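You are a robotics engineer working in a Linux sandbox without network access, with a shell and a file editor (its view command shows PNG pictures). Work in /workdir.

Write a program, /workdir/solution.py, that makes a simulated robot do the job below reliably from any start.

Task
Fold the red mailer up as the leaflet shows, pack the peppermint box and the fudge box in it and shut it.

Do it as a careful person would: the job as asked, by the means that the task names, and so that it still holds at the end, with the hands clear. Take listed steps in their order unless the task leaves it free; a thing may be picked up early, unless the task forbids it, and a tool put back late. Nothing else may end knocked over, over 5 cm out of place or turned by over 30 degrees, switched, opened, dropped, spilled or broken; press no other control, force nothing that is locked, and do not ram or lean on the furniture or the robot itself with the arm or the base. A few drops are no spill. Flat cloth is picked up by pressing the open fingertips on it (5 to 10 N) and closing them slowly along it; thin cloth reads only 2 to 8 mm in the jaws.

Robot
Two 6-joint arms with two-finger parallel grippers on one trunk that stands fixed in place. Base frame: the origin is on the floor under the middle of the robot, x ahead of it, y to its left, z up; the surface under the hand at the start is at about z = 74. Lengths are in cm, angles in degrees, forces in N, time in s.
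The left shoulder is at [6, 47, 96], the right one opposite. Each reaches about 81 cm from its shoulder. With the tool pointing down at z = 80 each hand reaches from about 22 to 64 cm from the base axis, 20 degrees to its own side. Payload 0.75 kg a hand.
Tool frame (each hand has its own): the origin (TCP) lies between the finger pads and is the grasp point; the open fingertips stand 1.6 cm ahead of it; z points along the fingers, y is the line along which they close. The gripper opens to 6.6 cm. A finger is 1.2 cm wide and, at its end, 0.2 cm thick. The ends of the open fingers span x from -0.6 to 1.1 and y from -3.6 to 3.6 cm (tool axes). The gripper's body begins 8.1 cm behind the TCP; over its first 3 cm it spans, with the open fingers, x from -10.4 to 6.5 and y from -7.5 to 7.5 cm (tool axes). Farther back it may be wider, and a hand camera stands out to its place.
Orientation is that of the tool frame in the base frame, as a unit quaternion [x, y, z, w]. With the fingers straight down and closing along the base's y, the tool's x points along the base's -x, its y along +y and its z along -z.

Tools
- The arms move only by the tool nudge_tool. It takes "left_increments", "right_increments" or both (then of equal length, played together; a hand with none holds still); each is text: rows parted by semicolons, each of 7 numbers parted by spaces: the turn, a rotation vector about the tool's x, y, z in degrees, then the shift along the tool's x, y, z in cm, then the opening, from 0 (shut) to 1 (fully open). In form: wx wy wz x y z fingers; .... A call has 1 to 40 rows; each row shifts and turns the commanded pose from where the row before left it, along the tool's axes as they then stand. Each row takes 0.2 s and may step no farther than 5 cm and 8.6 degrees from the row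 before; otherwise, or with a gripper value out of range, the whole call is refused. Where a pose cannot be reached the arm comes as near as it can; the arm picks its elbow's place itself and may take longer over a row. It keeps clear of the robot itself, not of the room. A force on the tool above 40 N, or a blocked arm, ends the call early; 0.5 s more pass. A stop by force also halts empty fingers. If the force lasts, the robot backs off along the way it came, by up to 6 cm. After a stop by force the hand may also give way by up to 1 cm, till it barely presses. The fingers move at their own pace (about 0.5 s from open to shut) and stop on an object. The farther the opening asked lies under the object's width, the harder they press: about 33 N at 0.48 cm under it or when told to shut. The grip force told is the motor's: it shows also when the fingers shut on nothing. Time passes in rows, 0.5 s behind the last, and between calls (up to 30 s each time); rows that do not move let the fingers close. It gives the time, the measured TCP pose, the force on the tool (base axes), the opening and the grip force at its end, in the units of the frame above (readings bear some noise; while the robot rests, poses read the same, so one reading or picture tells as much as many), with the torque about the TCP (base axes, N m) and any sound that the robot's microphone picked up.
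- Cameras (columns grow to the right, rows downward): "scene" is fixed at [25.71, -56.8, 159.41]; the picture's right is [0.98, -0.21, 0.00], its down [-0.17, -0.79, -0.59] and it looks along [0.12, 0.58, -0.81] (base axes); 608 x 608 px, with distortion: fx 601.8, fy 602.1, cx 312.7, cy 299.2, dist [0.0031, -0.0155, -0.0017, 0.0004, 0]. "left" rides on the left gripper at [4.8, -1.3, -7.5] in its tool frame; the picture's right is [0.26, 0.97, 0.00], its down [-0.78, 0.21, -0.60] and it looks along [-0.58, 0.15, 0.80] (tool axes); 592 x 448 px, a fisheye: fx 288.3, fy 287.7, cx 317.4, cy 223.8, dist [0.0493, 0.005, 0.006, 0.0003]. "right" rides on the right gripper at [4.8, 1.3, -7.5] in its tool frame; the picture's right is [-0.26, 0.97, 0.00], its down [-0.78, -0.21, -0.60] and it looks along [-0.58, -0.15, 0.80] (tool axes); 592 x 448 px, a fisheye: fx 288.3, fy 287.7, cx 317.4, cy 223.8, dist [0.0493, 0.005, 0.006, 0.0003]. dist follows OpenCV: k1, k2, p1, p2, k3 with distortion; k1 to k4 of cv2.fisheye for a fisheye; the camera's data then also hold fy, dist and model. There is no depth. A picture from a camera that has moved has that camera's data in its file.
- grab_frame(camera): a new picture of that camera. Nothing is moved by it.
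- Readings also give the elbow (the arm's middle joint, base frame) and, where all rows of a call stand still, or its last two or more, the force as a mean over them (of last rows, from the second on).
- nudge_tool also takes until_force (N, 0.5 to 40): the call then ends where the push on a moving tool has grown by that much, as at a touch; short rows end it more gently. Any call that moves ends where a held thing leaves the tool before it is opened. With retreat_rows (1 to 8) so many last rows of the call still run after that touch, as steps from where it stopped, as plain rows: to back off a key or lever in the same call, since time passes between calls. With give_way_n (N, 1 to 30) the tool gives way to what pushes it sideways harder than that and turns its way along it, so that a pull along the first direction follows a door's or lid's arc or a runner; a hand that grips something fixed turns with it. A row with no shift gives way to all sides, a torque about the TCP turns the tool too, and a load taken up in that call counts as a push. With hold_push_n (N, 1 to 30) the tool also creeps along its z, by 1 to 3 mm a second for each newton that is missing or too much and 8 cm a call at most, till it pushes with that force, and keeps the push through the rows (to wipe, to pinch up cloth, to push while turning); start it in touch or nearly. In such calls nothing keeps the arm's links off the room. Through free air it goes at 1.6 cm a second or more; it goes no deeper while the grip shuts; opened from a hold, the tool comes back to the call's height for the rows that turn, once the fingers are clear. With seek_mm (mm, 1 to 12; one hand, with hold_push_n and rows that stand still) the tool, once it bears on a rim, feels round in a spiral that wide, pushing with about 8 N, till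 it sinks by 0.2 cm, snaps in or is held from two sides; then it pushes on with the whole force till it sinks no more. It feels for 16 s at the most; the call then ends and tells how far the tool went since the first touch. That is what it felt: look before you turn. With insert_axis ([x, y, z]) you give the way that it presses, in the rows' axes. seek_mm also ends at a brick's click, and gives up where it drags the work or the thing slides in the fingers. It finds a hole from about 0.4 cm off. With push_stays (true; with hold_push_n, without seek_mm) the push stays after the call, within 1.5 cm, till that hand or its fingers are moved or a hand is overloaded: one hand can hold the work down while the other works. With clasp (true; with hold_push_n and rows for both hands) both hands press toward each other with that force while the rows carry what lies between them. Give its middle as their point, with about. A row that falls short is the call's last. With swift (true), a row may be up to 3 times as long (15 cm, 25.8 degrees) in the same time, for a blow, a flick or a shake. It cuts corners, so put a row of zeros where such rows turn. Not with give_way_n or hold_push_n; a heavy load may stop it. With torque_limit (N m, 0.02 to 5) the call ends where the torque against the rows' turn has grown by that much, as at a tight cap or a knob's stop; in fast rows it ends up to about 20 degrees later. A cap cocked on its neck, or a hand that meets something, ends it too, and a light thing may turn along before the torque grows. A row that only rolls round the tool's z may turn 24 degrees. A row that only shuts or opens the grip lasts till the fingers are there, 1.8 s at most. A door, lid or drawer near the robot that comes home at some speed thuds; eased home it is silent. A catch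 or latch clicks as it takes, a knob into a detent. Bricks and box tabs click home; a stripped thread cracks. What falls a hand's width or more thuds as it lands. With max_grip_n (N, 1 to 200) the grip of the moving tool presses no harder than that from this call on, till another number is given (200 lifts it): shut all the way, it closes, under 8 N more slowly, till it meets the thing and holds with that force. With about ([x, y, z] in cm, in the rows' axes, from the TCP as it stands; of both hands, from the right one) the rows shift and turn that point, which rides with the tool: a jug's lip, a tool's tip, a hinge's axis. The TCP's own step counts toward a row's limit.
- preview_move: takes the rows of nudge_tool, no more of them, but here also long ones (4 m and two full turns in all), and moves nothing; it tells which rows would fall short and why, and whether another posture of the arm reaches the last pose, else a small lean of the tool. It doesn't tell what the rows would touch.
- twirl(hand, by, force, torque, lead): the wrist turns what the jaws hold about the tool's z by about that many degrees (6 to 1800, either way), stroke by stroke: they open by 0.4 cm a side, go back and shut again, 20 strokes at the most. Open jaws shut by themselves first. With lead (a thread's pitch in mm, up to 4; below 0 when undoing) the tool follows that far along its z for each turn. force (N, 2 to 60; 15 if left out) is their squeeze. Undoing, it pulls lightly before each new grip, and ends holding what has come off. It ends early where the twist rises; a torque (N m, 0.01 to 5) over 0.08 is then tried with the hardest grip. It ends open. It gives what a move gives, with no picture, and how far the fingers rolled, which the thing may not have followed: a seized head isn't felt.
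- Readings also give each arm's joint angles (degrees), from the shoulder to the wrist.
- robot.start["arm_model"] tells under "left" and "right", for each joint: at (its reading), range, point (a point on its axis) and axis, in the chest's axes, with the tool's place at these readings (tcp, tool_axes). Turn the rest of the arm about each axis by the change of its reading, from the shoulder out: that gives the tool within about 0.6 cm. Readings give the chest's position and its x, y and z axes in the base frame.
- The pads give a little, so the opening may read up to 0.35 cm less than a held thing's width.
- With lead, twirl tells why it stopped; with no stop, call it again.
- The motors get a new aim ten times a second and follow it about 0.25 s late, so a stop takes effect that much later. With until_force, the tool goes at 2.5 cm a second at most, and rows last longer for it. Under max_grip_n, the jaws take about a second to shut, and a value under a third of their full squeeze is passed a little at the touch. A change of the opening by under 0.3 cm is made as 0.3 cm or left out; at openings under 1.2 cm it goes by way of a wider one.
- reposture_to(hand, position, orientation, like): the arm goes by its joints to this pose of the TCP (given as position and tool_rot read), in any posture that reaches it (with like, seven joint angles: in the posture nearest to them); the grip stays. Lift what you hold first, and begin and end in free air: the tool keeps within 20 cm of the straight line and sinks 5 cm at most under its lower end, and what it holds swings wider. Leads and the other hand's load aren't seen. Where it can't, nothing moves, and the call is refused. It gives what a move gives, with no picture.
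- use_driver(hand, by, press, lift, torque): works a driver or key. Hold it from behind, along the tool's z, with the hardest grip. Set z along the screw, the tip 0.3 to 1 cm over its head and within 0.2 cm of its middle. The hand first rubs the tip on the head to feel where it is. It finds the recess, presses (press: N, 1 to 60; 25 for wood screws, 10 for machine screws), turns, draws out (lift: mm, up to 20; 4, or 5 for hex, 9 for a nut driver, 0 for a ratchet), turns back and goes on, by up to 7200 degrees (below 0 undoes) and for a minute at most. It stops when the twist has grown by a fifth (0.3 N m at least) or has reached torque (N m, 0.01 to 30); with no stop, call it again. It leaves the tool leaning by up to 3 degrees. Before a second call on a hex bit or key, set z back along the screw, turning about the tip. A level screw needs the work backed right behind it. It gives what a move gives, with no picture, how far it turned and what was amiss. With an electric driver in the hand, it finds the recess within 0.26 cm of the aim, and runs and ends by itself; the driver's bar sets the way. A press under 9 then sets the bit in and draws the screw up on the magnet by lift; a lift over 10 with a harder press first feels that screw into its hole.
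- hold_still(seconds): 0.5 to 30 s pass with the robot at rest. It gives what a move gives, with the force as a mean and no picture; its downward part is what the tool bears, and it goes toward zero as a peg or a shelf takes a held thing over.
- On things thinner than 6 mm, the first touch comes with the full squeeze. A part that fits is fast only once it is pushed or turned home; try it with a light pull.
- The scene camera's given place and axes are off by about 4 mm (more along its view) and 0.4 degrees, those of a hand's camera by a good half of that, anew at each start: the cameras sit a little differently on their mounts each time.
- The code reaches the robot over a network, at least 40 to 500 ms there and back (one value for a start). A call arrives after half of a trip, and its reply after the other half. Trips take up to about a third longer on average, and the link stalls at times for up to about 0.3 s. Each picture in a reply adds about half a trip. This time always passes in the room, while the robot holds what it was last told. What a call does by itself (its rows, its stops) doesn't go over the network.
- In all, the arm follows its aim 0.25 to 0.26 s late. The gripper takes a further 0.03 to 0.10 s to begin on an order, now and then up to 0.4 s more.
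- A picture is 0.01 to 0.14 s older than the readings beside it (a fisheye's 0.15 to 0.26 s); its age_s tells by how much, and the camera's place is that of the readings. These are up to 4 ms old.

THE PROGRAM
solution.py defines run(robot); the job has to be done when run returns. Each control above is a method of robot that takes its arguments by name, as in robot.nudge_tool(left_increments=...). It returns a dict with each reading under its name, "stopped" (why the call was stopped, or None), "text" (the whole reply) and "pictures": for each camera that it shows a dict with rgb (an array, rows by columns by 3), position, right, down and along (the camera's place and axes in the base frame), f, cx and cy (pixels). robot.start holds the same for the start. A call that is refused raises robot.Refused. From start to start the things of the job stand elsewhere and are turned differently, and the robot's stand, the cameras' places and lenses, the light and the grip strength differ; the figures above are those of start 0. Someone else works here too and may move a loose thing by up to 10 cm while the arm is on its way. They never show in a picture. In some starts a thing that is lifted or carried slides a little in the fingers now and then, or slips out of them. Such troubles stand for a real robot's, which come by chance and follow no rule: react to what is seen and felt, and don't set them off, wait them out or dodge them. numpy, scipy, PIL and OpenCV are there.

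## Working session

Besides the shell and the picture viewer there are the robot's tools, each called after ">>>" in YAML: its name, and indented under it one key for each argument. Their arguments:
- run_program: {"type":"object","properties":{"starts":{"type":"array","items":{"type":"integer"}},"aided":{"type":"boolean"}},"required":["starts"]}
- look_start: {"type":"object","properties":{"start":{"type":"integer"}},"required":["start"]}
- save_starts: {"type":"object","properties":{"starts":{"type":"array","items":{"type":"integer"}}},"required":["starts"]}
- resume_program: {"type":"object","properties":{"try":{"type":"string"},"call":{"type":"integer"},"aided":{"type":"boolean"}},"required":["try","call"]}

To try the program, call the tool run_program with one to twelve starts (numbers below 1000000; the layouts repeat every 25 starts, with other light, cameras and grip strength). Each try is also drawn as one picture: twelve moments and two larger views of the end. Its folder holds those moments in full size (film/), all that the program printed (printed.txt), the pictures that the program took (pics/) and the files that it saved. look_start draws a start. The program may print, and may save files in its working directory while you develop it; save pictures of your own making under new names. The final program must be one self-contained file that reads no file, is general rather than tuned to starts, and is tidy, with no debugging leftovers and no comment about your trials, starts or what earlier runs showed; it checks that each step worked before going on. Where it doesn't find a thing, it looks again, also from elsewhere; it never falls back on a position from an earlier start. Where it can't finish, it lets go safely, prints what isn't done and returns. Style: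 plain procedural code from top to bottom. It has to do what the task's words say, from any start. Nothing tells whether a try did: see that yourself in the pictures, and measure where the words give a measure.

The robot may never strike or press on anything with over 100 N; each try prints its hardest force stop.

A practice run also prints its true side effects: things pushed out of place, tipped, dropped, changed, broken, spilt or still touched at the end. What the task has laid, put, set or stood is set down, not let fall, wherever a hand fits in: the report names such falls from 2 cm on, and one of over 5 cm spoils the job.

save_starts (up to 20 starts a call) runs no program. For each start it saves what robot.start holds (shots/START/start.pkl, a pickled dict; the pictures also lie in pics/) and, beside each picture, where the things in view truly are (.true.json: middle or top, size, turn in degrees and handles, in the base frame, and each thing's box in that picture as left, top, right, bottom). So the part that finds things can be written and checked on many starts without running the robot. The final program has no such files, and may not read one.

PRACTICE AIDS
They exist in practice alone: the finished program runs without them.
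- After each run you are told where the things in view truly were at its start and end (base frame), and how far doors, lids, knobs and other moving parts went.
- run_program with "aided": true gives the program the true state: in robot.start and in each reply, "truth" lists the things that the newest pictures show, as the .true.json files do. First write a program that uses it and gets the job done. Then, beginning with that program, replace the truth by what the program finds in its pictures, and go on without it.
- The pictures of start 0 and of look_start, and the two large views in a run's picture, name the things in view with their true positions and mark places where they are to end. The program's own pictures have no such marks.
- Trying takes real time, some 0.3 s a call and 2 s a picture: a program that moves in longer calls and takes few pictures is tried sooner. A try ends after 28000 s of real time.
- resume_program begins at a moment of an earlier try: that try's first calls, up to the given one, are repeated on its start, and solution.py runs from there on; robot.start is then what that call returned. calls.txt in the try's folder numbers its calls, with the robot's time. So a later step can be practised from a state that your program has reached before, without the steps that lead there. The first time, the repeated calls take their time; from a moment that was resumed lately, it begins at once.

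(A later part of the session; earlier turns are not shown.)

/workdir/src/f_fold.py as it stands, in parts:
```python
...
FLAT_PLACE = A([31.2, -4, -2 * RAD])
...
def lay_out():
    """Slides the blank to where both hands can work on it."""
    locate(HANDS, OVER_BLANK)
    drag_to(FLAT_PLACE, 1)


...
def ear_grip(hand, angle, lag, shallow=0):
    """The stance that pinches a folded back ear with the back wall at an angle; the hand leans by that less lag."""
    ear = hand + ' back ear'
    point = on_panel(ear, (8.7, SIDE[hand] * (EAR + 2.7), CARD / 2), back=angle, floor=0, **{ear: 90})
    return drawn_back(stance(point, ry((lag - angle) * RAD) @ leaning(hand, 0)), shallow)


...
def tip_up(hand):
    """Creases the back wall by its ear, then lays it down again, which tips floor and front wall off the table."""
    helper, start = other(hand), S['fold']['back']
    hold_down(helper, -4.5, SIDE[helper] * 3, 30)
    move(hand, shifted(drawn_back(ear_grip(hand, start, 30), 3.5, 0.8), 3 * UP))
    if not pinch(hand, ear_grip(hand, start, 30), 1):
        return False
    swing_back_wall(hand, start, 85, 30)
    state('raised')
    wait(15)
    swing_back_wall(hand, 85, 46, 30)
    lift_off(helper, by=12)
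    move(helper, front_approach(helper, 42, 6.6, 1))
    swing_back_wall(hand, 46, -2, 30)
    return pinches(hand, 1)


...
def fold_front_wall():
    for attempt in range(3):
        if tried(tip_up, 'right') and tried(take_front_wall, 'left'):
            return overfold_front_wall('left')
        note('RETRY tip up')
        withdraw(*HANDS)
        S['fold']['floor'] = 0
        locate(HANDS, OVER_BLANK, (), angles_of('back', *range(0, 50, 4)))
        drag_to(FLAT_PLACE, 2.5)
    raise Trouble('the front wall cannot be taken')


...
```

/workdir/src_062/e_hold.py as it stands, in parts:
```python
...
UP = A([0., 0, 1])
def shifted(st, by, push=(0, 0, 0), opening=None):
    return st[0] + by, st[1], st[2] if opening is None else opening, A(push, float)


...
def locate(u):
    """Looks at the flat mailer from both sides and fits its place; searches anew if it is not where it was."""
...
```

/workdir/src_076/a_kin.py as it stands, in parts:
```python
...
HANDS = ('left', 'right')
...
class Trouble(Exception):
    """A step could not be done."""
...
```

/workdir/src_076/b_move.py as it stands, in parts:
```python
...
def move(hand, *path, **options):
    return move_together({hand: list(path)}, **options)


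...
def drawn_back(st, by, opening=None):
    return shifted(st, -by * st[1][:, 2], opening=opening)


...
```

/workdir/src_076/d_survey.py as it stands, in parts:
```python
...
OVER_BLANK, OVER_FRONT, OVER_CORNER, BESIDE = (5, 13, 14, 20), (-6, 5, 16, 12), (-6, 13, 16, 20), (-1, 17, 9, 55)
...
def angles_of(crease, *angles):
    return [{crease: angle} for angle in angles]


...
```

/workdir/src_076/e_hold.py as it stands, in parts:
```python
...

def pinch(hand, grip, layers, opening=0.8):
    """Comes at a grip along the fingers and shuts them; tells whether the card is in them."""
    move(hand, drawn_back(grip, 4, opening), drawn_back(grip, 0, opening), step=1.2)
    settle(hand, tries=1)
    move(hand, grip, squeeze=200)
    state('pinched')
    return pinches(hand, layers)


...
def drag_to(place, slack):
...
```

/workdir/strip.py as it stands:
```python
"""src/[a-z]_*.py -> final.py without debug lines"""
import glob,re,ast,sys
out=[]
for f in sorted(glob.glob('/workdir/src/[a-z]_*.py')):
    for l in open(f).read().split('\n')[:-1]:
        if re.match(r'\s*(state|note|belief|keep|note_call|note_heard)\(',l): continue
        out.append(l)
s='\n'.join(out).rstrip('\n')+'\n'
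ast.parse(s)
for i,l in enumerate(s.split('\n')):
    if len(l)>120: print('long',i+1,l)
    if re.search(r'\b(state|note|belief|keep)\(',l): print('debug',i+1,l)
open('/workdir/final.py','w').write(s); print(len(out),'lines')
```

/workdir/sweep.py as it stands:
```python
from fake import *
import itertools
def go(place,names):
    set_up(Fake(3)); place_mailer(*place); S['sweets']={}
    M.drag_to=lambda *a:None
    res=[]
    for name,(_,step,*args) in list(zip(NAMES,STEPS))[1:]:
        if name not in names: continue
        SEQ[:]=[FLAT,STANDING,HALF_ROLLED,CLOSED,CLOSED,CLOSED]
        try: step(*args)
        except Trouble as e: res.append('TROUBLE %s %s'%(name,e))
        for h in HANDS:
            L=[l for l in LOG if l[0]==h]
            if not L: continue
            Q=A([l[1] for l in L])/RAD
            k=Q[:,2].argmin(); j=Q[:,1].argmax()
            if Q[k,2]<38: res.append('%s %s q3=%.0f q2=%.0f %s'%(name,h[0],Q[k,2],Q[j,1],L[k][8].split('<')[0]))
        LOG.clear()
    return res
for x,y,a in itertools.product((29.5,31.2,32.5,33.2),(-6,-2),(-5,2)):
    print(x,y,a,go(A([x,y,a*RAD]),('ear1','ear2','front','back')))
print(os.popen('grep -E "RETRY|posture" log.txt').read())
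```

```bash
cd /workdir && python3 - <<'E'
p='src/f_fold.py'; s=open(p).read()
s=s.replace("""    move(hand, shifted(drawn_back(ear_grip(hand, start, 30), 3.5, 0.8), 3 * UP))
    if not pinch(hand, ear_grip(hand, start, 30), 1):
""","""    move(hand, shifted(ear_grip(hand, start, 30), [1, 0, 6.5], opening=0.8))
    if not pinch(hand, ear_grip(hand, start, 30), 1, run_up=1.5):
""")
s=s.replace("""        locate(HANDS, OVER_BLANK, (), angles_of('back', *range(0, 50, 4)))
        drag_to(FLAT_PLACE, 2.5)
""","""        locate(HANDS, OVER_BLANK, (), angles_of('back', *range(0, 50, 4)))
        drag_to(FLAT_PLACE, 1.5)
""")
open(p,'w').write(s)
p='src/e_hold.py'; s=open(p).read()
s=s.replace("""def pinch(hand, grip, layers, opening=0.8):""","""def pinch(hand, grip, layers, opening=0.8, run_up=4):""")
s=s.replace("move(hand, drawn_back(grip, 4, opening), drawn_back(grip, 0, opening), step=1.2)","move(hand, drawn_back(grip, run_up, opening), drawn_back(grip, 0, opening), step=1.2)")
open(p,'w').write(s)
E
./mk.sh exp.py; python3 sweep.py 2>&1 | cut -c1-250 | head -30; grep -h -B1 "== ear2 done" runs/0[78]*/log.txt | grep "^fit" | sed 's/.*\[\(.*\)\].*/\1/' | python3 -c "
import sys,numpy as np
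a=np.array([[float(x) for x in l.split()] for l in sys.stdin]); print(len(a),a.mean(0),a.std(0),a.min(0),a.max(0))"; grep -h -B1 "== layout done" runs/0[78]*/log.txt | grep "^fit" | sed 's/.*\[\(.*\)\].*/\1/' | python3 -c "
import sys,numpy as np
a=np.array([[float(x) for x in l.split()] for l in sys.stdin]); print(len(a),a.mean(0),a.std(0),a.min(0),a.max(0))"
```

```text
29.5 -6 -5 []
29.5 -6 2 []
29.5 -2 -5 []
29.5 -2 2 []
31.2 -6 -5 []
31.2 -6 2 []
31.2 -2 -5 []
31.2 -2 2 []
32.5 -6 -5 []
32.5 -6 2 []
32.5 -2 -5 []
Hindered: the right arm cannot take the posture needed.
Hindered: the right arm cannot take the posture needed.
Hindered: the right arm cannot take the posture needed.
Hindered: the left arm cannot take the posture needed.
32.5 -2 2 ['TROUBLE front the front wall cannot be taken', 'front r q3=29 q2=67 tip_up:1169', 'TROUBLE back the left arm cannot take the posture needed']
33.2 -6 -5 []
33.2 -6 2 []
33.2 -2 -5 []
Hindered: the right arm cannot take the posture needed.
Hindered: the right arm cannot take the posture needed.
Hindered: the right arm cannot take the posture needed.
Hindered: the left arm cannot take the posture needed.
33.2 -2 2 ['TROUBLE front the front wall cannot be taken', 'TROUBLE back the left arm cannot take the posture needed']
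posture [ 38.  68.  34.  19. 104.  36.]
RETRY tip_up the right arm cannot take the posture needed
RETRY tip up
posture [ 38.  68.  34.  19. 104.  36.]
RETRY tip_up the right arm cannot take the posture needed
RETRY tip up
60 [32.04166667 -3.98166667 -1.955     ] [0.44620312 0.75509197 2.11293043] [31.1 -5.3 -6.4] [33.5 -2.4  1.6]
60 [31.51166667 -3.895      -1.51666667] [0.31522038 0.68785294 1.95620097] [30.8 -4.9 -5.3] [32.2 -2.5  2.7]
```

```bash
cd /workdir && python3 - <<'E'
p='src/f_fold.py'; s=open(p).read()
s=s.replace("""        drag_to(FLAT_PLACE, 1.5)
    raise Trouble('the front wall cannot be taken')""","""        drag_to(FLAT_PLACE, 1)
    raise Trouble('the front wall cannot be taken')""")
open(p,'w').write(s)
E
./mk.sh exp.py; python3 fake.py 2>&1 | cut -c1-220; cat src/c_see.py src/d_survey.py
```

```text
sweets  t=   0  apart 0.0 
layout  t=  20  l: lo[10  2 28 -6] hi[41 48 83 50] jump4 plat11.2 r: lo[12  2 30 -5] hi[50 45 90 50] jump3 plat13.0 apart 11.6 tried
ear1    t=  79  l: lo[ 22   6  36 -37] hi[48 79 60 43] jump4 plat14.0 r: lo[12 20 34 24] hi[ 40  28  49 124] jump5 plat13.1 apart 2.7 lay_ear_over
ear2    t= 138  l: lo[22 17 43 35] hi[ 51  21  57 131] jump5 plat13.8 r: lo[ 12   7  32 -50] hi[38 84 52 39] jump4 plat13.4 apart 2.5 lay_ear_over
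front   t= 303  l: lo[ 22 -31  17 -49] hi[ 63  48  97 128] jump5 plat2.4 r: lo[ 14 -86  36  20] hi[ 57  21  98 148] jump5 plat1.6 apart 3.9 swing_back_wall
back    t= 385  l: lo[ 18 -50  21 -40] hi[ 55  22  96 109] jump4 plat4.4 r: lo[ 9 13 27 24] hi[34 63 89 92] jump4 plat3.4 apart 3.7 sweep_and_clamp
side1   t= 532  l: lo[ 30 -46  36 102] hi[ 33 -42  43 107] jump3 plat8.5 r: lo[  10  -26   25 -147] hi[ 40  72  58 157] jump5 plat6.5 apart 2.1 roll_side_again
ear4    t= 575  l: lo[  8 -42  28  72] hi[ 36  61  54 102] jump5 plat4.7 r: lo[  12  -18   44 -126] hi[38 17 52 31] jump5 plat5.9 apart 4.0 back_off
side2   t= 722  l: lo[  12  -25   26 -146] hi[ 42  70  59 155] jump5 plat8.2 r: lo[  31  -18   37 -104] hi[  34  -17   44 -103] jump4 plat5.7 apart 2.1 roll_side_again
setout  t= 735  l: lo[-17   0  50  29] hi[13 18 69 35] jump1 plat10.9 r: lo[ -17  -18   45 -120] hi[38  0 69 29] jump5 plat5.9 apart 10.3 stand_by
pack1   t= 780  l: lo[-17 -29  30 -45] hi[ 53   8  69 102] jump5 plat10.8 r: lo[-17   0  50 -48] hi[26 85 69 29] jump4 plat10.9 apart 4.6 lay_in
pack2   t= 822  l: lo[-17   0  50 -48] hi[26 85 69 29] jump4 plat10.9 r: lo[-17 -25  31 -88] hi[51  8 69 51] jump5 plat10.5 apart 4.8 set_grip
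flap    t= 889  l: lo[ -16    1   28 -107] hi[ 45 150  84 126] jump5 plat4.5 r: lo[-15 -52  39 -82] hi[34 -2 68 24] jump4 plat3.2 apart 3.4 push_front_wall
wings   t= 948  l: lo[ 14  68  48 -37] hi[ 41 127  63  65] jump4 plat12.7 r: lo[ 10 -52  39 -83] hi[41 81 63 65] jump4 plat3.2 apart 10.2 sweep_and_clamp
shut    t=1186  l: lo[ -1 -97  18 -82] hi[46 88 87 56] jump5 plat2.1 r: lo[-17   0  49 -51] hi[26 88 69 53] jump5 plat10.8 apart 13.0 press_lid

# ---------------------------------------------------------------- the mailer's shape
CARD = 0.3
FLOOR, EAR, SIDE_WALL, WING = 5.65, 9.49, 9.82, 8.7


def both_halves(points):
    return points + [(u, -v) for u, v in points[::-1]]


def panel_table():
    """For each panel of the flat blank: its parent, a point of its crease, its outward direction, its outline."""
    table = {'floor': (None, (FLOOR, 0), (-1, 0), both_halves([(-FLOOR, SIDE_WALL), (FLOOR, SIDE_WALL)])),
             'front': ('floor', (-FLOOR, 0), (-1, 0), both_halves([(-11.97, 9.7), (-FLOOR, 9.7)])),
             'back': ('floor', (FLOOR, 0), (1, 0), both_halves([(FLOOR, 9.7), (11.96, 9.7)])),
             'lid': ('back', (11.96, 0), (1, 0), both_halves([(11.96, 8.9), (23, 8.9)])),
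             'flap': ('lid', (23, 0), (1, 0),
                      both_halves([(23, 8.36), (26.75, 8.35), (27.56, 7.99), (28.48, 7.18), (28.8, 6.37)]))}
    ear = [(5.95, EAR), (5.95, 14.4), (6.3, 14.87), (10.17, 14.87), (11.57, 12.45), (11.76, 9.81), (11.76, EAR)]
    wing = [(12.1, WING), (12.34, 9.82), (12.95, 11), (13.94, 12.2), (16.82, 14.25), (20.44, 14.23), (22.41, WING)]
    for hand, s in SIDE.items():
        for name, parent, crease, outline in (
                ('front ear', 'front', EAR, [(-u, v) for u, v in ear]), ('back ear', 'back', EAR, ear),
                ('wing', 'lid', WING, wing),
                ('outer', 'floor', SIDE_WALL, [(-5.84, SIDE_WALL), (-5.81, 16.13), (5.81, 16.13), (5.84, SIDE_WALL)]),
                ('top', hand + ' outer', 16.13, [(-5.42, 16.13), (-5.4, 16.8), (5.4, 16.8), (5.42, 16.13)]),
                ('inner', hand + ' top', 16.8, [(-5.38, 16.8), (-5.12, 23.07), (5.12, 23.07), (5.38, 16.8)])):
            table[hand + ' ' + name] = parent, (0, s * crease), (0, s), [(u, s * v) for u, v in outline]
    return table


def rim_of(outline):
    """Points round a panel's two faces, and the rim's direction at each."""
    points, ways = [], []
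    for a, b in zip(A(outline), np.roll(outline, -1, 0)):
        n = int(np.linalg.norm(b - a) / 0.5) + 1
        points += [a + (b - a) * i / n for i in range(n)]
        ways += [unit(b - a) * (0 < i < n and n > 2) for i in range(n)]
    return (A([[*p, z] for z in (0, CARD) for p in points]), A([[*w, 0] for z in (0, CARD) for w in ways]))


PANELS = panel_table()
RIMS = {name: rim_of(PANELS[name][3]) for name in PANELS}


def panel_frames(fold):
    """Turn and shift of each panel from its place in the flat blank, for crease angles in degrees."""
    frames = {None: (np.eye(3), np.zeros(3))}
    for name, (parent, crease, outward, _) in PANELS.items():
        R0, t0 = frames[parent]
        R, pivot = turned(A([outward[1], -outward[0], 0]) * fold.get(name, 0) * RAD), A([*crease, CARD / 2])
        frames[name] = R0 @ R, t0 + R0 @ (pivot - R @ pivot)
    return frames


def on_panel(name, point, **changed):
    """Where a point of the flat blank is, with the creases as known or as changed."""
    R, t = panel_frames({**S['fold'], **changed})[name]
    return R @ A(point, float) + t


def riding(name, st, **changed):
    """A stance given on the flat blank, carried along with a panel."""
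    R, t = panel_frames({**S['fold'], **changed})[name]
    return R @ st[0] + t, R @ st[1], st[2], R @ st[3]


def rim_points(fold):
    frames = panel_frames(fold)
    return (np.vstack([points @ frames[name][0].T + frames[name][1] for name, (points, _) in RIMS.items()]),
            np.vstack([ways @ frames[name][0].T for name, (_, ways) in RIMS.items()]))


def place_mailer(x, y, angle):
    S['origin'], S['axes'] = A([x, y, S['origin'][2]]), rz(angle)


def mailer_place():
    return A([*S['origin'][:2], np.arctan2(S['axes'][1, 0], S['axes'][0, 0])])


# ---------------------------------------------------------------- seeing
def pixels(cam, q):
    """Picture places of points given in the camera's axes."""
    d = cam['dist']
    if cam['model'] == 'fisheye':
        r = np.hypot(q[..., 0], q[..., 1]) + 1e-9
        a = np.arctan2(r, q[..., 2])
        b = np.minimum(a, 1.5) ** 2
        k = a * (1 + b * (d[0] + b * (d[1] + b * (d[2] + b * d[3])))) / r
        x, y = q[..., 0] * k, q[..., 1] * k
    else:
        x, y = q[..., 0] / q[..., 2], q[..., 1] / q[..., 2]
        r2 = np.minimum(x * x + y * y, 2)
        k = 1 + d[0] * r2 + d[1] * r2 ** 2 + d[4] * r2 ** 3
        x, y = x * k + 2 * d[2] * x * y + d[3] * (r2 + 2 * x * x), y * k + d[2] * (r2 + 2 * y * y) + 2 * d[3] * x * y
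    return np.stack([cam['f'] * x + cam['cx'], cam['fy'] * y + cam['cy']], -1)


def camera_pose(view):
    """Where the camera truly was, in the base frame, by the calibration so far."""
    p = A(view['position'], float)
    R = Rot.from_matrix(np.stack([view['right'], view['down'], view['along']], 1)).as_matrix()
    if view['name'] == 'scene':
        shift = S['scene_shift']
        return p + shift[:3], turned(shift[3:]) @ R
    arm = S['arm'][view['name']]
    p0, R0 = chain(view['name'], view['q'])[:2]
    p1, R1 = chain(view['name'], view['q'] + arm['offset'])[:2]
    p, R = p1 + R1 @ R0.T @ (p - p0), R1 @ R0.T @ R
    return p + R @ arm['mount'][:3], R @ turned(arm['mount'][3:])


def camera_at_mailer(view):
    p, R = camera_pose(view)
    return S['axes'].T @ (p - S['origin']), S['axes'].T @ R


def prepared(picture, name):
    """The picture with maps of what is red and of what is too light to be the robot."""
    view = dict(picture, name=name, q=None if name == 'scene' else read_joints(name))
    rgb = view['rgb'].astype(np.float32)
    view['red'] = cv2.GaussianBlur((rgb[..., 0] - np.maximum(rgb[..., 1], 0.9 * rgb[..., 2])) / (rgb[..., 0] + 25),
                                   (0, 0), 0.7)
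    grey, card = rgb.mean(2), view['red'] > 0.35
    view['light'] = (grey > 0.75 * (np.median(grey[card]) if card.any() else 70)).astype(np.float32)
    view['votes'] = np.where(view['red'] > 0.33, 1, -view['light'] * (view['red'] < 0.25))
    return view


def look(*names):
    """Takes a picture with each camera once the arms are at rest."""
    wait(0.5)
    return [prepared(heed(S['robot'].grab_frame(camera=name))['pictures'][name], name) for name in names]


def sample(image, uv):
    return map_coordinates(image, [uv[..., 1], uv[..., 0]], order=1, mode='constant', cval=np.nan)


def find_blank(views):
    """Slides the flat blank's shape over a plan of what is red; returns how well it fits."""
    cell = 0.5
    X, Y = np.meshgrid(np.arange(-10, 90, cell), np.arange(-60, 60, cell), indexing='ij')
    table = np.stack([X, Y, np.full(X.shape, S['origin'][2] + CARD)], -1)
    votes = np.zeros(X.shape, np.float32)
    for view in views:
        p, R = camera_pose(view)
        q = (table - p) @ R
        votes += (q[..., 2] > 1) * np.nan_to_num(sample(view['votes'], pixels(view, q)))
    votes = np.clip(votes, -1, 1)
    best = (-np.inf,)
    for angle in np.arange(-180, 180, 3) * RAD:
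        shape = np.zeros((133, 133), np.float32)
        for panel in PANELS.values():
            cv2.fillPoly(shape, [np.round((panel[3] @ rz(angle)[:2, :2].T)[:, ::-1] / cell + 66).astype(np.int32)], 1)
        shape = 2 * shape - cv2.dilate(shape, np.ones((9, 9)))
        score = cv2.matchTemplate(votes, shape, cv2.TM_CCORR) / np.abs(shape).sum()
        i, j = np.unravel_index(score.argmax(), score.shape)
        best = max(best, (score[i, j], X[i + 66, 0], Y[0, j + 66], angle))
    place_mailer(*best[1:])
    return best[0]


def drawn(view, uv):
    """The mailer's shape in the picture, from the picture places of its rim points."""
    mask, first = np.zeros(view['red'].shape, np.uint8), 0
    for points, _ in RIMS.values():
        under, over = np.round(uv[first:first + len(points)] * 16).astype(np.int32).reshape(2, -1, 2)
        first += len(points)
        for shape in ([under], [over], [under, over]):
            cv2.fillPoly(mask, shape, 1, shift=4)
    return mask.astype(np.float32)


def red_edges(view, p, R, reach):
    """Rim points that stand against the background, where red ends near each, and the edge's normal."""
    points, ways = rim_points(S['fold'])
    uv = pixels(view, (points - p) @ R)
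    mask = drawn(view, uv)
    along = pixels(view, (points + 0.05 * ways - p) @ R) - uv
    n = along[:, ::-1] * [1, -1] / (np.linalg.norm(along, axis=1)[:, None] + 1e-9)
    n *= np.sign(sample(mask, uv - 2 * n) - sample(mask, uv + 2 * n))[:, None]
    n = np.nan_to_num(n)
    chosen = np.flatnonzero((sample(mask, uv + 1.5 * n) < 0.3) & (sample(mask, uv + 5 * n) < 0.1)
                            & (sample(mask, uv - 4 * n) > 0.9))
    uv, n = uv[chosen], n[chosen]
    s = np.arange(-reach - 3, reach + 3.01, 0.5)
    lines = uv[:, None] + s[None, :, None] * n[:, None]
    red, light = sample(view['red'], lines), np.nan_to_num(sample(view['light'], lines))
    drop = np.nan_to_num(red[:, :-8] - red[:, 8:]) * (light[:, 8:] > 0.5) * (np.nan_to_num(red[:, :-8]) > 0.3)
    i, j = np.arange(len(uv)), np.argmax(drop * (1 - 0.3 * np.abs(s[4:-4]) / (reach + 3)), 1)
    near = red[i[:, None], np.clip(j[:, None] + np.arange(-1, 10), 0, len(s) - 1)]
    share = np.clip((near - near[:, -1:]) / (near[:, :1] - near[:, -1:] + 1e-9), 0, 1)
    offset = s[j + 4] - 2.75 + 0.5 * share.sum(1)
    found = (drop[i, j] > 0.2) & np.isfinite(offset)
    return chosen[found], (uv + np.nan_to_num(offset)[:, None] * n)[found], n[found]


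def edge_misses(view, p, R, points):
    chosen, uv, n = view['edges']
    return ((pixels(view, (points[chosen] - p) @ R) - uv) * n).sum(1)


def robust_fit(misses, x, spread, scale, rounds=4):
    """Gauss-Newton on misses(x), blind to misses far over scale, with x held near 0 by its spread."""
    prior = np.diag(1 / A(spread) ** 2)
    for _ in range(rounds):
        r = misses(x)
        J = np.stack([(misses(x + 1e-5 * e) - r) / 1e-5 for e in np.eye(len(x))], 1)
        w = 1 / (1 + (r / scale) ** 2) / scale ** 2
        x = x - np.linalg.solve(J.T @ (J * w[:, None]) + prior, J.T @ (w * r) + prior @ x)
    return x


def match_blank(view):
    """Fits the camera's pose to the flat blank and keeps the edges that agree; False if too few do."""
    p, R = camera_at_mailer(view)
    points, x = rim_points(S['fold'])[0], np.zeros(6)

    def misses(x):
        return edge_misses(view, p + x[:3], turned(x[3:]) @ R, points)
    for reach in (36, 30, 20, 12, 8, 5, 3, 3):
        view['edges'] = red_edges(view, p + x[:3], turned(x[3:]) @ R, reach)
        if len(view['edges'][0]) < 30:
            return False
        x = robust_fit(misses, x, [1.5, 1.5, 1, 0.06, 0.06, 0.06], reach / 4)
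    close = np.abs(misses(x)) < 0.8
    view['edges'] = [column[close] for column in view['edges']]
    return close.sum() >= 70 and close.mean() > 0.7


def calibrate(views):
    """Fits joint offsets, camera mounts and the blank's place; returns how many views then agree."""
    place, points = mailer_place(), rim_points(S['fold'])[0]

    def misses(x):
        for i, hand in enumerate(HANDS):
            S['arm'][hand].update(offset=x[12 * i:12 * i + 6], mount=x[12 * i + 6:12 * i + 12])
        S['scene_shift'] = x[24:30]
        place_mailer(*(place + x[30:]))
        return [edge_misses(view, *camera_at_mailer(view), points) for view in views]
    arm = [0.7 * RAD] * 3 + [2 * RAD] * 3 + [0.2] * 3 + [0.2 * RAD] * 3
    spread = arm + arm + [0.6] * 3 + [0.4 * RAD] * 3 + [5, 5, 0.2]
    x = np.zeros(len(spread))
    for scale in (20, 5, 1.5):
        x = robust_fit(lambda x: np.concatenate(misses(x)), x, A(spread) / 4, scale, rounds=2)
    note('calibrated', A([np.median(np.abs(each)) for each in misses(x)]))
    return sum(np.median(np.abs(each)) < 1 for each in misses(x))


def overlap(views, fold):
    """How much red, less background, the mailer's shape covers with these crease angles."""
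    points, score = rim_points(fold)[0], 0
    for view in views:
        p, R = camera_at_mailer(view)
        score += (drawn(view, pixels(view, (points - p) @ R)) * view['votes']).sum()
    return score


def scan(views, *choices):
    """From each list of dicts of crease angles, takes on the one that suits the pictures best."""
    for options in choices:
        S['fold'].update(max(options, key=lambda option: overlap(views, {**S['fold'], **option})))


def fit_widely(views):
    """Tries the mailer's shape at places all round the known one and takes the best."""
    def score(place):
        place_mailer(*place)
        return overlap(views, S['fold'])
    shifts = np.arange(-10, 11, 2.5)
    places = [mailer_place() + [x, y, angle * RAD] for x in shifts for y in shifts for angle in (-16, 0, 16)]
    place_mailer(*max(places, key=score))


def fit_roughly(views):
    """Shifts and turns the mailer step by step while its shape covers more red."""
    place = mailer_place()

    def score(x):
        place_mailer(*(place + x * [1, 1, 3 * RAD]))
        return overlap(views, S['fold']) - 12 * x @ x
    x = np.zeros(3)
    best = score(x)
    for size in (2, 1, 0.5, 0.25):
        for _ in range(8):
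            before = best
            for change in np.vstack([np.eye(3), -np.eye(3)]) * size:
                value = score(x + change)
                if value > best:
                    best, x = value, x + change
            if best == before:
                break
    score(x)


def fit_mailer(views, creases=()):
    """Fits the mailer's place and the named creases to the pictures; tells for each edge whether it agrees."""
    place, fold = mailer_place(), dict(S['fold'])
    cameras = [camera_pose(view) for view in views]

    def misses(x):
        place_mailer(*(place + x[:3]))
        S['fold'].update({name: fold[name] + change / RAD for name, change in zip(creases, x[3:])})
        points = rim_points(S['fold'])[0] @ S['axes'].T + S['origin']
        return np.concatenate([edge_misses(view, *camera, points) for view, camera in zip(views, cameras)])
    x = np.zeros(3 + len(creases))
    for reach in (24, 16, 10, 6, 4, 3):
        for view in views:
            view['edges'] = red_edges(view, *camera_at_mailer(view), reach)
        x = robust_fit(misses, x, [0.4, 0.4, 0.03] + [0.06] * len(creases), max(reach / 4, 1.2), rounds=3)
        close = np.abs(misses(x)) < 2
    return close


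# ---------------------------------------------------------------- finding the mailer
# A viewpoint is u, v (to the hand's own side), z, and the hand's lean, swing and roll in the base frame.
OVER_BLANK, OVER_FRONT, OVER_CORNER, BESIDE = (5, 13, 14, 20), (-6, 5, 16, 12), (-6, 13, 16, 20), (-1, 17, 9, 55)
SURVEY = ((0, 13, 22, 15, 0, 0), (6, 12, 12, 25, 25, 40), (-2, 14, 9, 20, -10, 90), (2, 18, 8, 45, -25, 30),
          (9, 16, 10, 20, 0, -25), (0, 10, 11, 15, 60, 0), (1, 14, 14, 40, -30, 80))


def viewing(hand, u, v, z, *lean):
    return stance((u, SIDE[hand] * v, z), S['axes'].T @ leaning(hand, *lean), 1)


def survey_views():
    """Pictures of the flat blank from many postures of both hands."""
    views = []
    for u, v, z, *lean in SURVEY:
        x, y = (S['origin'] + u * S['axes'][:, 0])[:2]
        if tried(move_together, {hand: [from_base((x, y + SIDE[hand] * v, z), leaning(hand, *lean), 1)]
                                 for hand in HANDS}, 3.5):
            settle(*HANDS)
            views += look(*HANDS)
    return [view for view in views + look('scene') if match_blank(view)]


def survey():
    """Finds the flat blank and calibrates the arms and cameras on its outline."""
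    views = [prepared(picture, name) for name, picture in S['robot'].start['pictures'].items()]
    for x in (30, 38, 26, 34):
        if find_blank(views) > 0.45:
            views = survey_views()
            keep('survey', views)
            if len(views) >= 9 and calibrate(views) >= max(9, len(views) - 2):
                return
        note('RETRY survey', len(views))
        move_together({hand: [from_base((x, SIDE[hand] * 16, 27), DOWN, 1)] for hand in HANDS}, step=3.5)
        views = look('scene', *HANDS)
    raise Trouble('the mailer is not to be seen')


def angles_of(crease, *angles):
    return [{crease: angle} for angle in angles]


def refit(views, creases, choices):
    """Takes the best of each list of choices, then fits place and creases; False if the pictures disagree."""
    place = mailer_place()
    for fit in (fit_roughly, fit_mailer):
        scan(views, *choices)
        fit(views)
    scan(views, *choices)
    fold, agreeing = dict(S['fold']), fit_mailer(views, creases)
    agreement = agreeing.sum() / (len(agreeing) + 10)
    belief('fit %.2f' % agreement); keep('fit', views)
    if agreement > (0.75 if fold['front'] == 0 else 0.52):
        return True
    note('RETRY fit', agreement)
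    place_mailer(*place)
    S['fold'] = fold
    return False


def check(hand, creases=(), *choices):
    """Brings the held mailer's place and creases up to date with what one hand sees from where it is."""
    settle(hand)
    return refit(look(hand), creases, choices)


def locate(hands, viewpoint, creases=(), *choices):
    """Looks for the loose mailer where it was; if it is not there, more widely and from higher up."""
    for attempt in range(5):
        tried(move_together, {hand: [shifted(viewing(hand, *viewpoint), 1.5 * attempt * UP)] for hand in hands}, 3.5)
        settle(*hands)
        views, before = look(*hands), mailer_place()
        if not refit(views, creases, choices):
            fit_widely(views + look('scene'))
        elif np.linalg.norm((mailer_place() - before)[:2]) < 4:
            return views
    raise Trouble('the mailer is not to be seen')
```

```bash
cd /workdir && cp -r src src_081 && python3 strip.py && cp final.py solution.py && cp final.py final_082.py && python3 -c "import solution" && python3 -m pyflakes solution.py 2>&1 | head
```

```text
1665 lines
python3.13: No module named pyflakes
```

>>> run_program:
  starts: [112,113,114,115,116,117,118,119,120,121,122,123]

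```text
start 112: the program ran to its end; ended at 1364 s after 519 calls; force stops 1, the hardest at 48 N; side effects: none; picture: runs/082_start112/film.png
truly, at the start (base frame, cm): red mailer middle [30.1, -2.6, 74.1], turned -99.0 degrees; peppermint box middle [48.9, 26.5, 74.8], turned 149.0 degrees; red mailer inside top [30.5, -2.7, 74.3], turned -99.0 degrees; fudge box middle [39.5, -31.3, 74.9], turned 167.0 degrees; red mailer right back ear middle [36.7, -15.8, 74.1], turned to 0.0 degrees (shut 90.0, open 0.0); red mailer right lid wing middle [45.5, -16.3, 74.1], turned to 0.0 degrees (shut 90.0, open 0.0); red mailer right outer wall middle [28.0, -15.4, 74.1], turned to -0.0 degrees (shut 90.0, open 0.0); red mailer right wall top middle [27.4, -18.9, 74.1], turned to 0.0 degrees (shut 90.0, open 0.0); red mailer right inner wall middle [26.8, -22.2, 74.1], turned to 0.0 degrees (shut 90.0, open 0.0); red mailer back wall middle [38.8, -4.0, 74.1], turned to -0.0 degrees (shut 90.0, open 0.0); red mailer lid middle [47.3, -5.4, 74.1], turned to -0.0 degrees (shut 90.0, open 0.0); red mailer right front ear middle [19.6, -13.0, 74.1], turned to -0.0 degrees (shut 90.0, open 0.0); red mailer tuck flap middle [55.4, -6.8, 74.1], turned to -0.0 degrees (shut 90.0, open 0.0); red mailer left front ear middle [23.5, 10.7, 74.1], turned to -0.0 degrees (shut 90.0, open 0.0); red mailer left outer wall middle [32.2, 10.2, 74.1], turned to -0.0 degrees (shut 90.0, open 0.0); red mailer left wall top middle [32.7, 13.7, 74.1], turned to 0.0 degrees (shut 90.0, open 0.0)
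truly, at the end (base frame, cm): red mailer left wall top middle [38.4, 9.5, 80.5], turned to 89.4 degrees (shut 90.0, open 0.0); red mailer right wall top middle [38.4, -9.5, 80.4], turned to 92.0 degrees (shut 90.0, open 0.0); red mailer left outer wall middle [38.4, 9.9, 77.3], turned to 89.6 degrees (shut 90.0, open 0.0); red mailer left inner wall middle [38.4, 9.1, 77.4], turned to 89.9 degrees (shut 90.0, open 0.0); red mailer right outer wall middle [38.4, -9.8, 77.3], turned to 89.6 degrees (shut 90.0, open 0.0); red mailer left lid wing middle [38.5, 8.2, 78.0], turned to 103.2 degrees (shut 90.0, open 0.0); red mailer right inner wall middle [38.4, -9.1, 77.3], turned to 87.3 degrees (shut 90.0, open 0.0); red mailer right lid wing middle [38.5, -8.3, 77.9], turned to 100.5 degrees (shut 90.0, open 0.0); red mailer lid middle [38.5, 0.0, 80.2], turned to 91.5 degrees (shut 90.0, open 0.0); red mailer front wall middle [32.7, 0.0, 77.3], turned to 89.4 degrees (shut 90.0, open 0.0); red mailer tuck flap middle [33.0, 0.0, 77.2], turned to 88.1 degrees (shut 90.0, open 0.0); red mailer back wall middle [44.0, 0.0, 77.3], turned to 90.9 degrees (shut 90.0, open 0.0)
truly, parts that move: red mailer right back ear turns from 90 (shut) to 0 (open) degrees: 0 at the start, -0.1 to 172 on the way, 89.5 at the end; red mailer right lid wing turns from 90 (shut) to 0 (open) degrees: 0 at the start, 0 to 172 on the way, 100.5 at the end; red mailer right outer wall turns from 90 (shut) to 0 (open) degrees: -0 at the start, -0 to 90.7 on the way, 89.6 at the end; red mailer right wall top turns from 90 (shut) to 0 (open) degrees: 0 at the start, 0 to 98.5 on the way, 92 at the end; red mailer right inner wall turns from 90 (shut) to 0 (open) degrees: 0 at the start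, 0 to 109.1 on the way, 87.3 at the end; red mailer back wall turns from 90 (shut) to 0 (open) degrees: -0 at the start, -0 to 90.9 on the way, 90.9 at the end; red mailer lid turns from 90 (shut) to 0 (open) degrees: -0 at the start, -3.9 to 91.5 on the way, 91.5 at the end; red mailer right front ear turns from 90 (shut) to 0 (open) degrees: -0 at the start, -27.3 to 172 on the way, 89.6 at the end
Hindered: an arm was blocked.
The mailer is folded, packed and shut.

start 113: the program ran to its end; ended at 1085 s after 453 calls; force stops 0; side effects: none; picture: runs/082_start113/film.png
truly, at the start (base frame, cm): red mailer middle [30.1, 7.6, 74.1], turned -51.0 degrees; peppermint box middle [34.8, 46.8, 74.8], turned -135.0 degrees; red mailer inside top [30.4, 7.9, 74.3], turned -51.0 degrees; fudge box middle [29.4, -29.9, 74.9], turned -11.0 degrees; red mailer left lid wing middle [36.8, 27.2, 74.1], turned to 0.0 degrees (shut 90.0, open 0.0); red mailer tuck flap middle [50.2, 23.7, 74.1], turned to -0.0 degrees (shut 90.0, open 0.0); red mailer lid middle [43.7, 18.6, 74.1], turned to -0.0 degrees (shut 90.0, open 0.0); red mailer left back ear middle [29.4, 22.4, 74.1], turned to 0.0 degrees (shut 90.0, open 0.0); red mailer back wall middle [37.0, 13.2, 74.1], turned to -0.0 degrees (shut 90.0, open 0.0); red mailer front wall middle [23.3, 2.1, 74.1], turned to 0.0 degrees (shut 90.0, open 0.0); red mailer right front ear middle [30.9, -7.1, 74.1], turned to -0.0 degrees (shut 90.0, open 0.0); red mailer left outer wall middle [22.0, 17.8, 74.1], turned to -0.0 degrees (shut 90.0, open 0.0); red mailer right lid wing middle [50.6, 10.0, 74.1], turned to 0.0 degrees (shut 90.0, open 0.0); red mailer left wall top middle [19.8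, 20.5, 74.1], turned to 0.0 degrees (shut 90.0, open 0.0); red mailer right outer wall middle [38.3, -2.5, 74.1], turned to -0.0 degrees (shut 90.0, open 0.0); red mailer left inner wall middle [17.6, 23.2, 74.1], turned to 0.0 degrees (shut 90.0, open 0.0)
truly, at the end (base frame, cm): red mailer middle [38.8, -1.3, 74.1], turned -91.0 degrees; peppermint box middle [40.4, -1.2, 75.1], turned 81.0 degrees; red mailer inside top [39.2, -1.3, 74.3], turned -91.0 degrees; fudge box middle [39.7, -0.7, 76.9], turned 80.0 degrees; red mailer right lid wing middle [44.2, -12.4, 86.0], turned to 1.5 degrees (shut 90.0, open 0.0); red mailer left lid wing middle [43.7, 9.5, 86.0], turned to 23.7 degrees (shut 90.0, open 0.0); red mailer right wall top middle [38.6, -10.8, 80.5], turned to 87.5 degrees (shut 90.0, open 0.0); red mailer left wall top middle [38.9, 8.3, 80.4], turned to 92.8 degrees (shut 90.0, open 0.0); red mailer right outer wall middle [38.6, -11.1, 77.3], turned to 89.6 degrees (shut 90.0, open 0.0); red mailer right inner wall middle [38.6, -10.4, 77.4], turned to 91.9 degrees (shut 90.0, open 0.0); red mailer left outer wall middle [38.9, 8.6, 77.3], turned to 89.6 degrees (shut 90.0, open 0.0); red mailer left inner wall middle [38.9, 7.9, 77.3], turned to 86.6 degrees (shut 90.0, open 0.0); red mailer right back ear middle [41.7, -10.8, 77.2], turned to 89.5 degrees (shut 90.0, open 0.0); red mailer left back ear middle [42.1, 8.2, 77.2], turned to 89.5 degrees (shut 90.0, open 0.0); red mailer tuck flap middle [41.9, -1.3, 92.5], turned to 66.7 degrees (shut 90.0, open 0.0); red mailer front wall middle [33.1, -1.2, 77.3], turned to 90.0 degrees (shut 90.0, open 0.0)
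truly, parts that move: red mailer left lid wing turns from 90 (shut) to 0 (open) degrees: 0 at the start, 0 to 32.8 on the way, 23.7 at the end; red mailer tuck flap turns from 90 (shut) to 0 (open) degrees: -0 at the start, -0.5 to 125.8 on the way, 66.7 at the end; red mailer lid turns from 90 (shut) to 0 (open) degrees: -0 at the start, -5 to 6 on the way, -0.1 at the end; red mailer left back ear turns from 90 (shut) to 0 (open) degrees: 0 at the start, 0 to 172 on the way, 89.5 at the end; red mailer back wall turns from 90 (shut) to 0 (open) degrees: -0 at the start, -0 to 91.1 on the way, 89.9 at the end; red mailer front wall turns from 90 (shut) to 0 (open) degrees: 0 at the start, 0 to 146.7 on the way, 90 at the end; red mailer right front ear turns from 90 (shut) to 0 (open) degrees: -0 at the start, -24.3 to 172 on the way, 89.5 at the end; red mailer left outer wall turns from 90 (shut) to 0 (open) degrees: -0 at the start, -0 to 90.6 on the way, 89.6 at the end
Stopped: the left wing does not fold. Not done: folding the wings, shutting the lid.

start 114: the program ran to its end; ended at 1245 s after 495 calls; force stops 0; side effects: none; picture: runs/082_start114/film.png
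truly, at the start (base frame, cm): red mailer middle [31.3, -9.8, 74.1], turned -97.0 degrees; peppermint box middle [42.7, 34.6, 74.8], turned -171.0 degrees; red mailer inside top [31.7, -9.8, 74.3], turned -97.0 degrees; fudge box middle [36.5, -45.9, 74.9], turned -171.0 degrees; red mailer right lid wing middle [47.4, -22.7, 74.1], turned to 0.0 degrees (shut 90.0, open 0.0); red mailer right back ear middle [38.5, -22.7, 74.1], turned to 0.0 degrees (shut 90.0, open 0.0); red mailer right inner wall middle [29.0, -29.6, 74.1], turned to 0.0 degrees (shut 90.0, open 0.0); red mailer right wall top middle [29.4, -26.2, 74.1], turned to 0.0 degrees (shut 90.0, open 0.0); red mailer right outer wall middle [29.8, -22.7, 74.1], turned to -0.0 degrees (shut 90.0, open 0.0); red mailer left outer wall middle [32.8, 3.1, 74.1], turned to -0.0 degrees (shut 90.0, open 0.0); red mailer left front ear middle [24.0, 3.1, 74.1], turned to -0.0 degrees (shut 90.0, open 0.0); red mailer left wall top middle [33.1, 6.6, 74.1], turned to 0.0 degrees (shut 90.0, open 0.0); red mailer left inner wall middle [33.5, 10.0, 74.1], turned to 0.0 degrees (shut 90.0, open 0.0); red mailer lid middle [48.6, -11.8, 74.1], turned to -0.0 degrees (shut 90.0, open 0.0); red mailer left back ear middle [41.2, 1.1, 74.1], turned to 0.0 degrees (shut 90.0, open 0.0); red mailer front wall middle [22.6, -8.8, 74.1], turned to 0.0 degrees (shut 90.0, open 0.0)
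truly, at the end (base frame, cm): red mailer right wall top middle [38.0, -9.8, 80.5], turned to 90.3 degrees (shut 90.0, open 0.0); red mailer left wall top middle [37.8, 9.3, 80.4], turned to 91.9 degrees (shut 90.0, open 0.0); red mailer right outer wall middle [38.0, -10.1, 77.3], turned to 89.6 degrees (shut 90.0, open 0.0); red mailer left outer wall middle [37.8, 9.6, 77.3], turned to 89.6 degrees (shut 90.0, open 0.0); red mailer right inner wall middle [38.0, -9.4, 77.3], turned to 89.1 degrees (shut 90.0, open 0.0); red mailer left inner wall middle [37.8, 8.9, 77.3], turned to 87.5 degrees (shut 90.0, open 0.0); red mailer right lid wing middle [38.1, -8.5, 77.9], turned to 100.2 degrees (shut 90.0, open 0.0); red mailer left lid wing middle [38.0, 7.9, 78.0], turned to 103.1 degrees (shut 90.0, open 0.0); red mailer lid middle [38.0, -0.2, 80.2], turned to 91.5 degrees (shut 90.0, open 0.0); red mailer front wall middle [32.2, -0.3, 77.3], turned to 89.5 degrees (shut 90.0, open 0.0); red mailer tuck flap middle [32.5, -0.3, 77.2], turned to 88.1 degrees (shut 90.0, open 0.0); red mailer back wall middle [43.5, -0.2, 77.3], turned to 90.9 degrees (shut 90.0, open 0.0)
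truly, parts that move: red mailer right lid wing turns from 90 (shut) to 0 (open) degrees: 0 at the start, 0 to 172 on the way, 100.2 at the end; red mailer right back ear turns from 90 (shut) to 0 (open) degrees: 0 at the start, -0.1 to 172 on the way, 89.5 at the end; red mailer right inner wall turns from 90 (shut) to 0 (open) degrees: 0 at the start, 0 to 110.2 on the way, 89.1 at the end; red mailer right wall top turns from 90 (shut) to 0 (open) degrees: 0 at the start, 0 to 93.9 on the way, 90.3 at the end; red mailer right outer wall turns from 90 (shut) to 0 (open) degrees: -0 at the start, -0 to 91.5 on the way, 89.6 at the end; red mailer left outer wall turns from 90 (shut) to 0 (open) degrees: -0 at the start, -0 to 90.6 on the way, 89.6 at the end; red mailer left front ear turns from 90 (shut) to 0 (open) degrees: -0 at the start, -27.4 to 172 on the way, 89.5 at the end; red mailer left wall top turns from 90 (shut) to 0 (open) degrees: 0 at the start, 0 to 98.9 on the way, 91.9 at the end
The mailer is folded, packed and shut.

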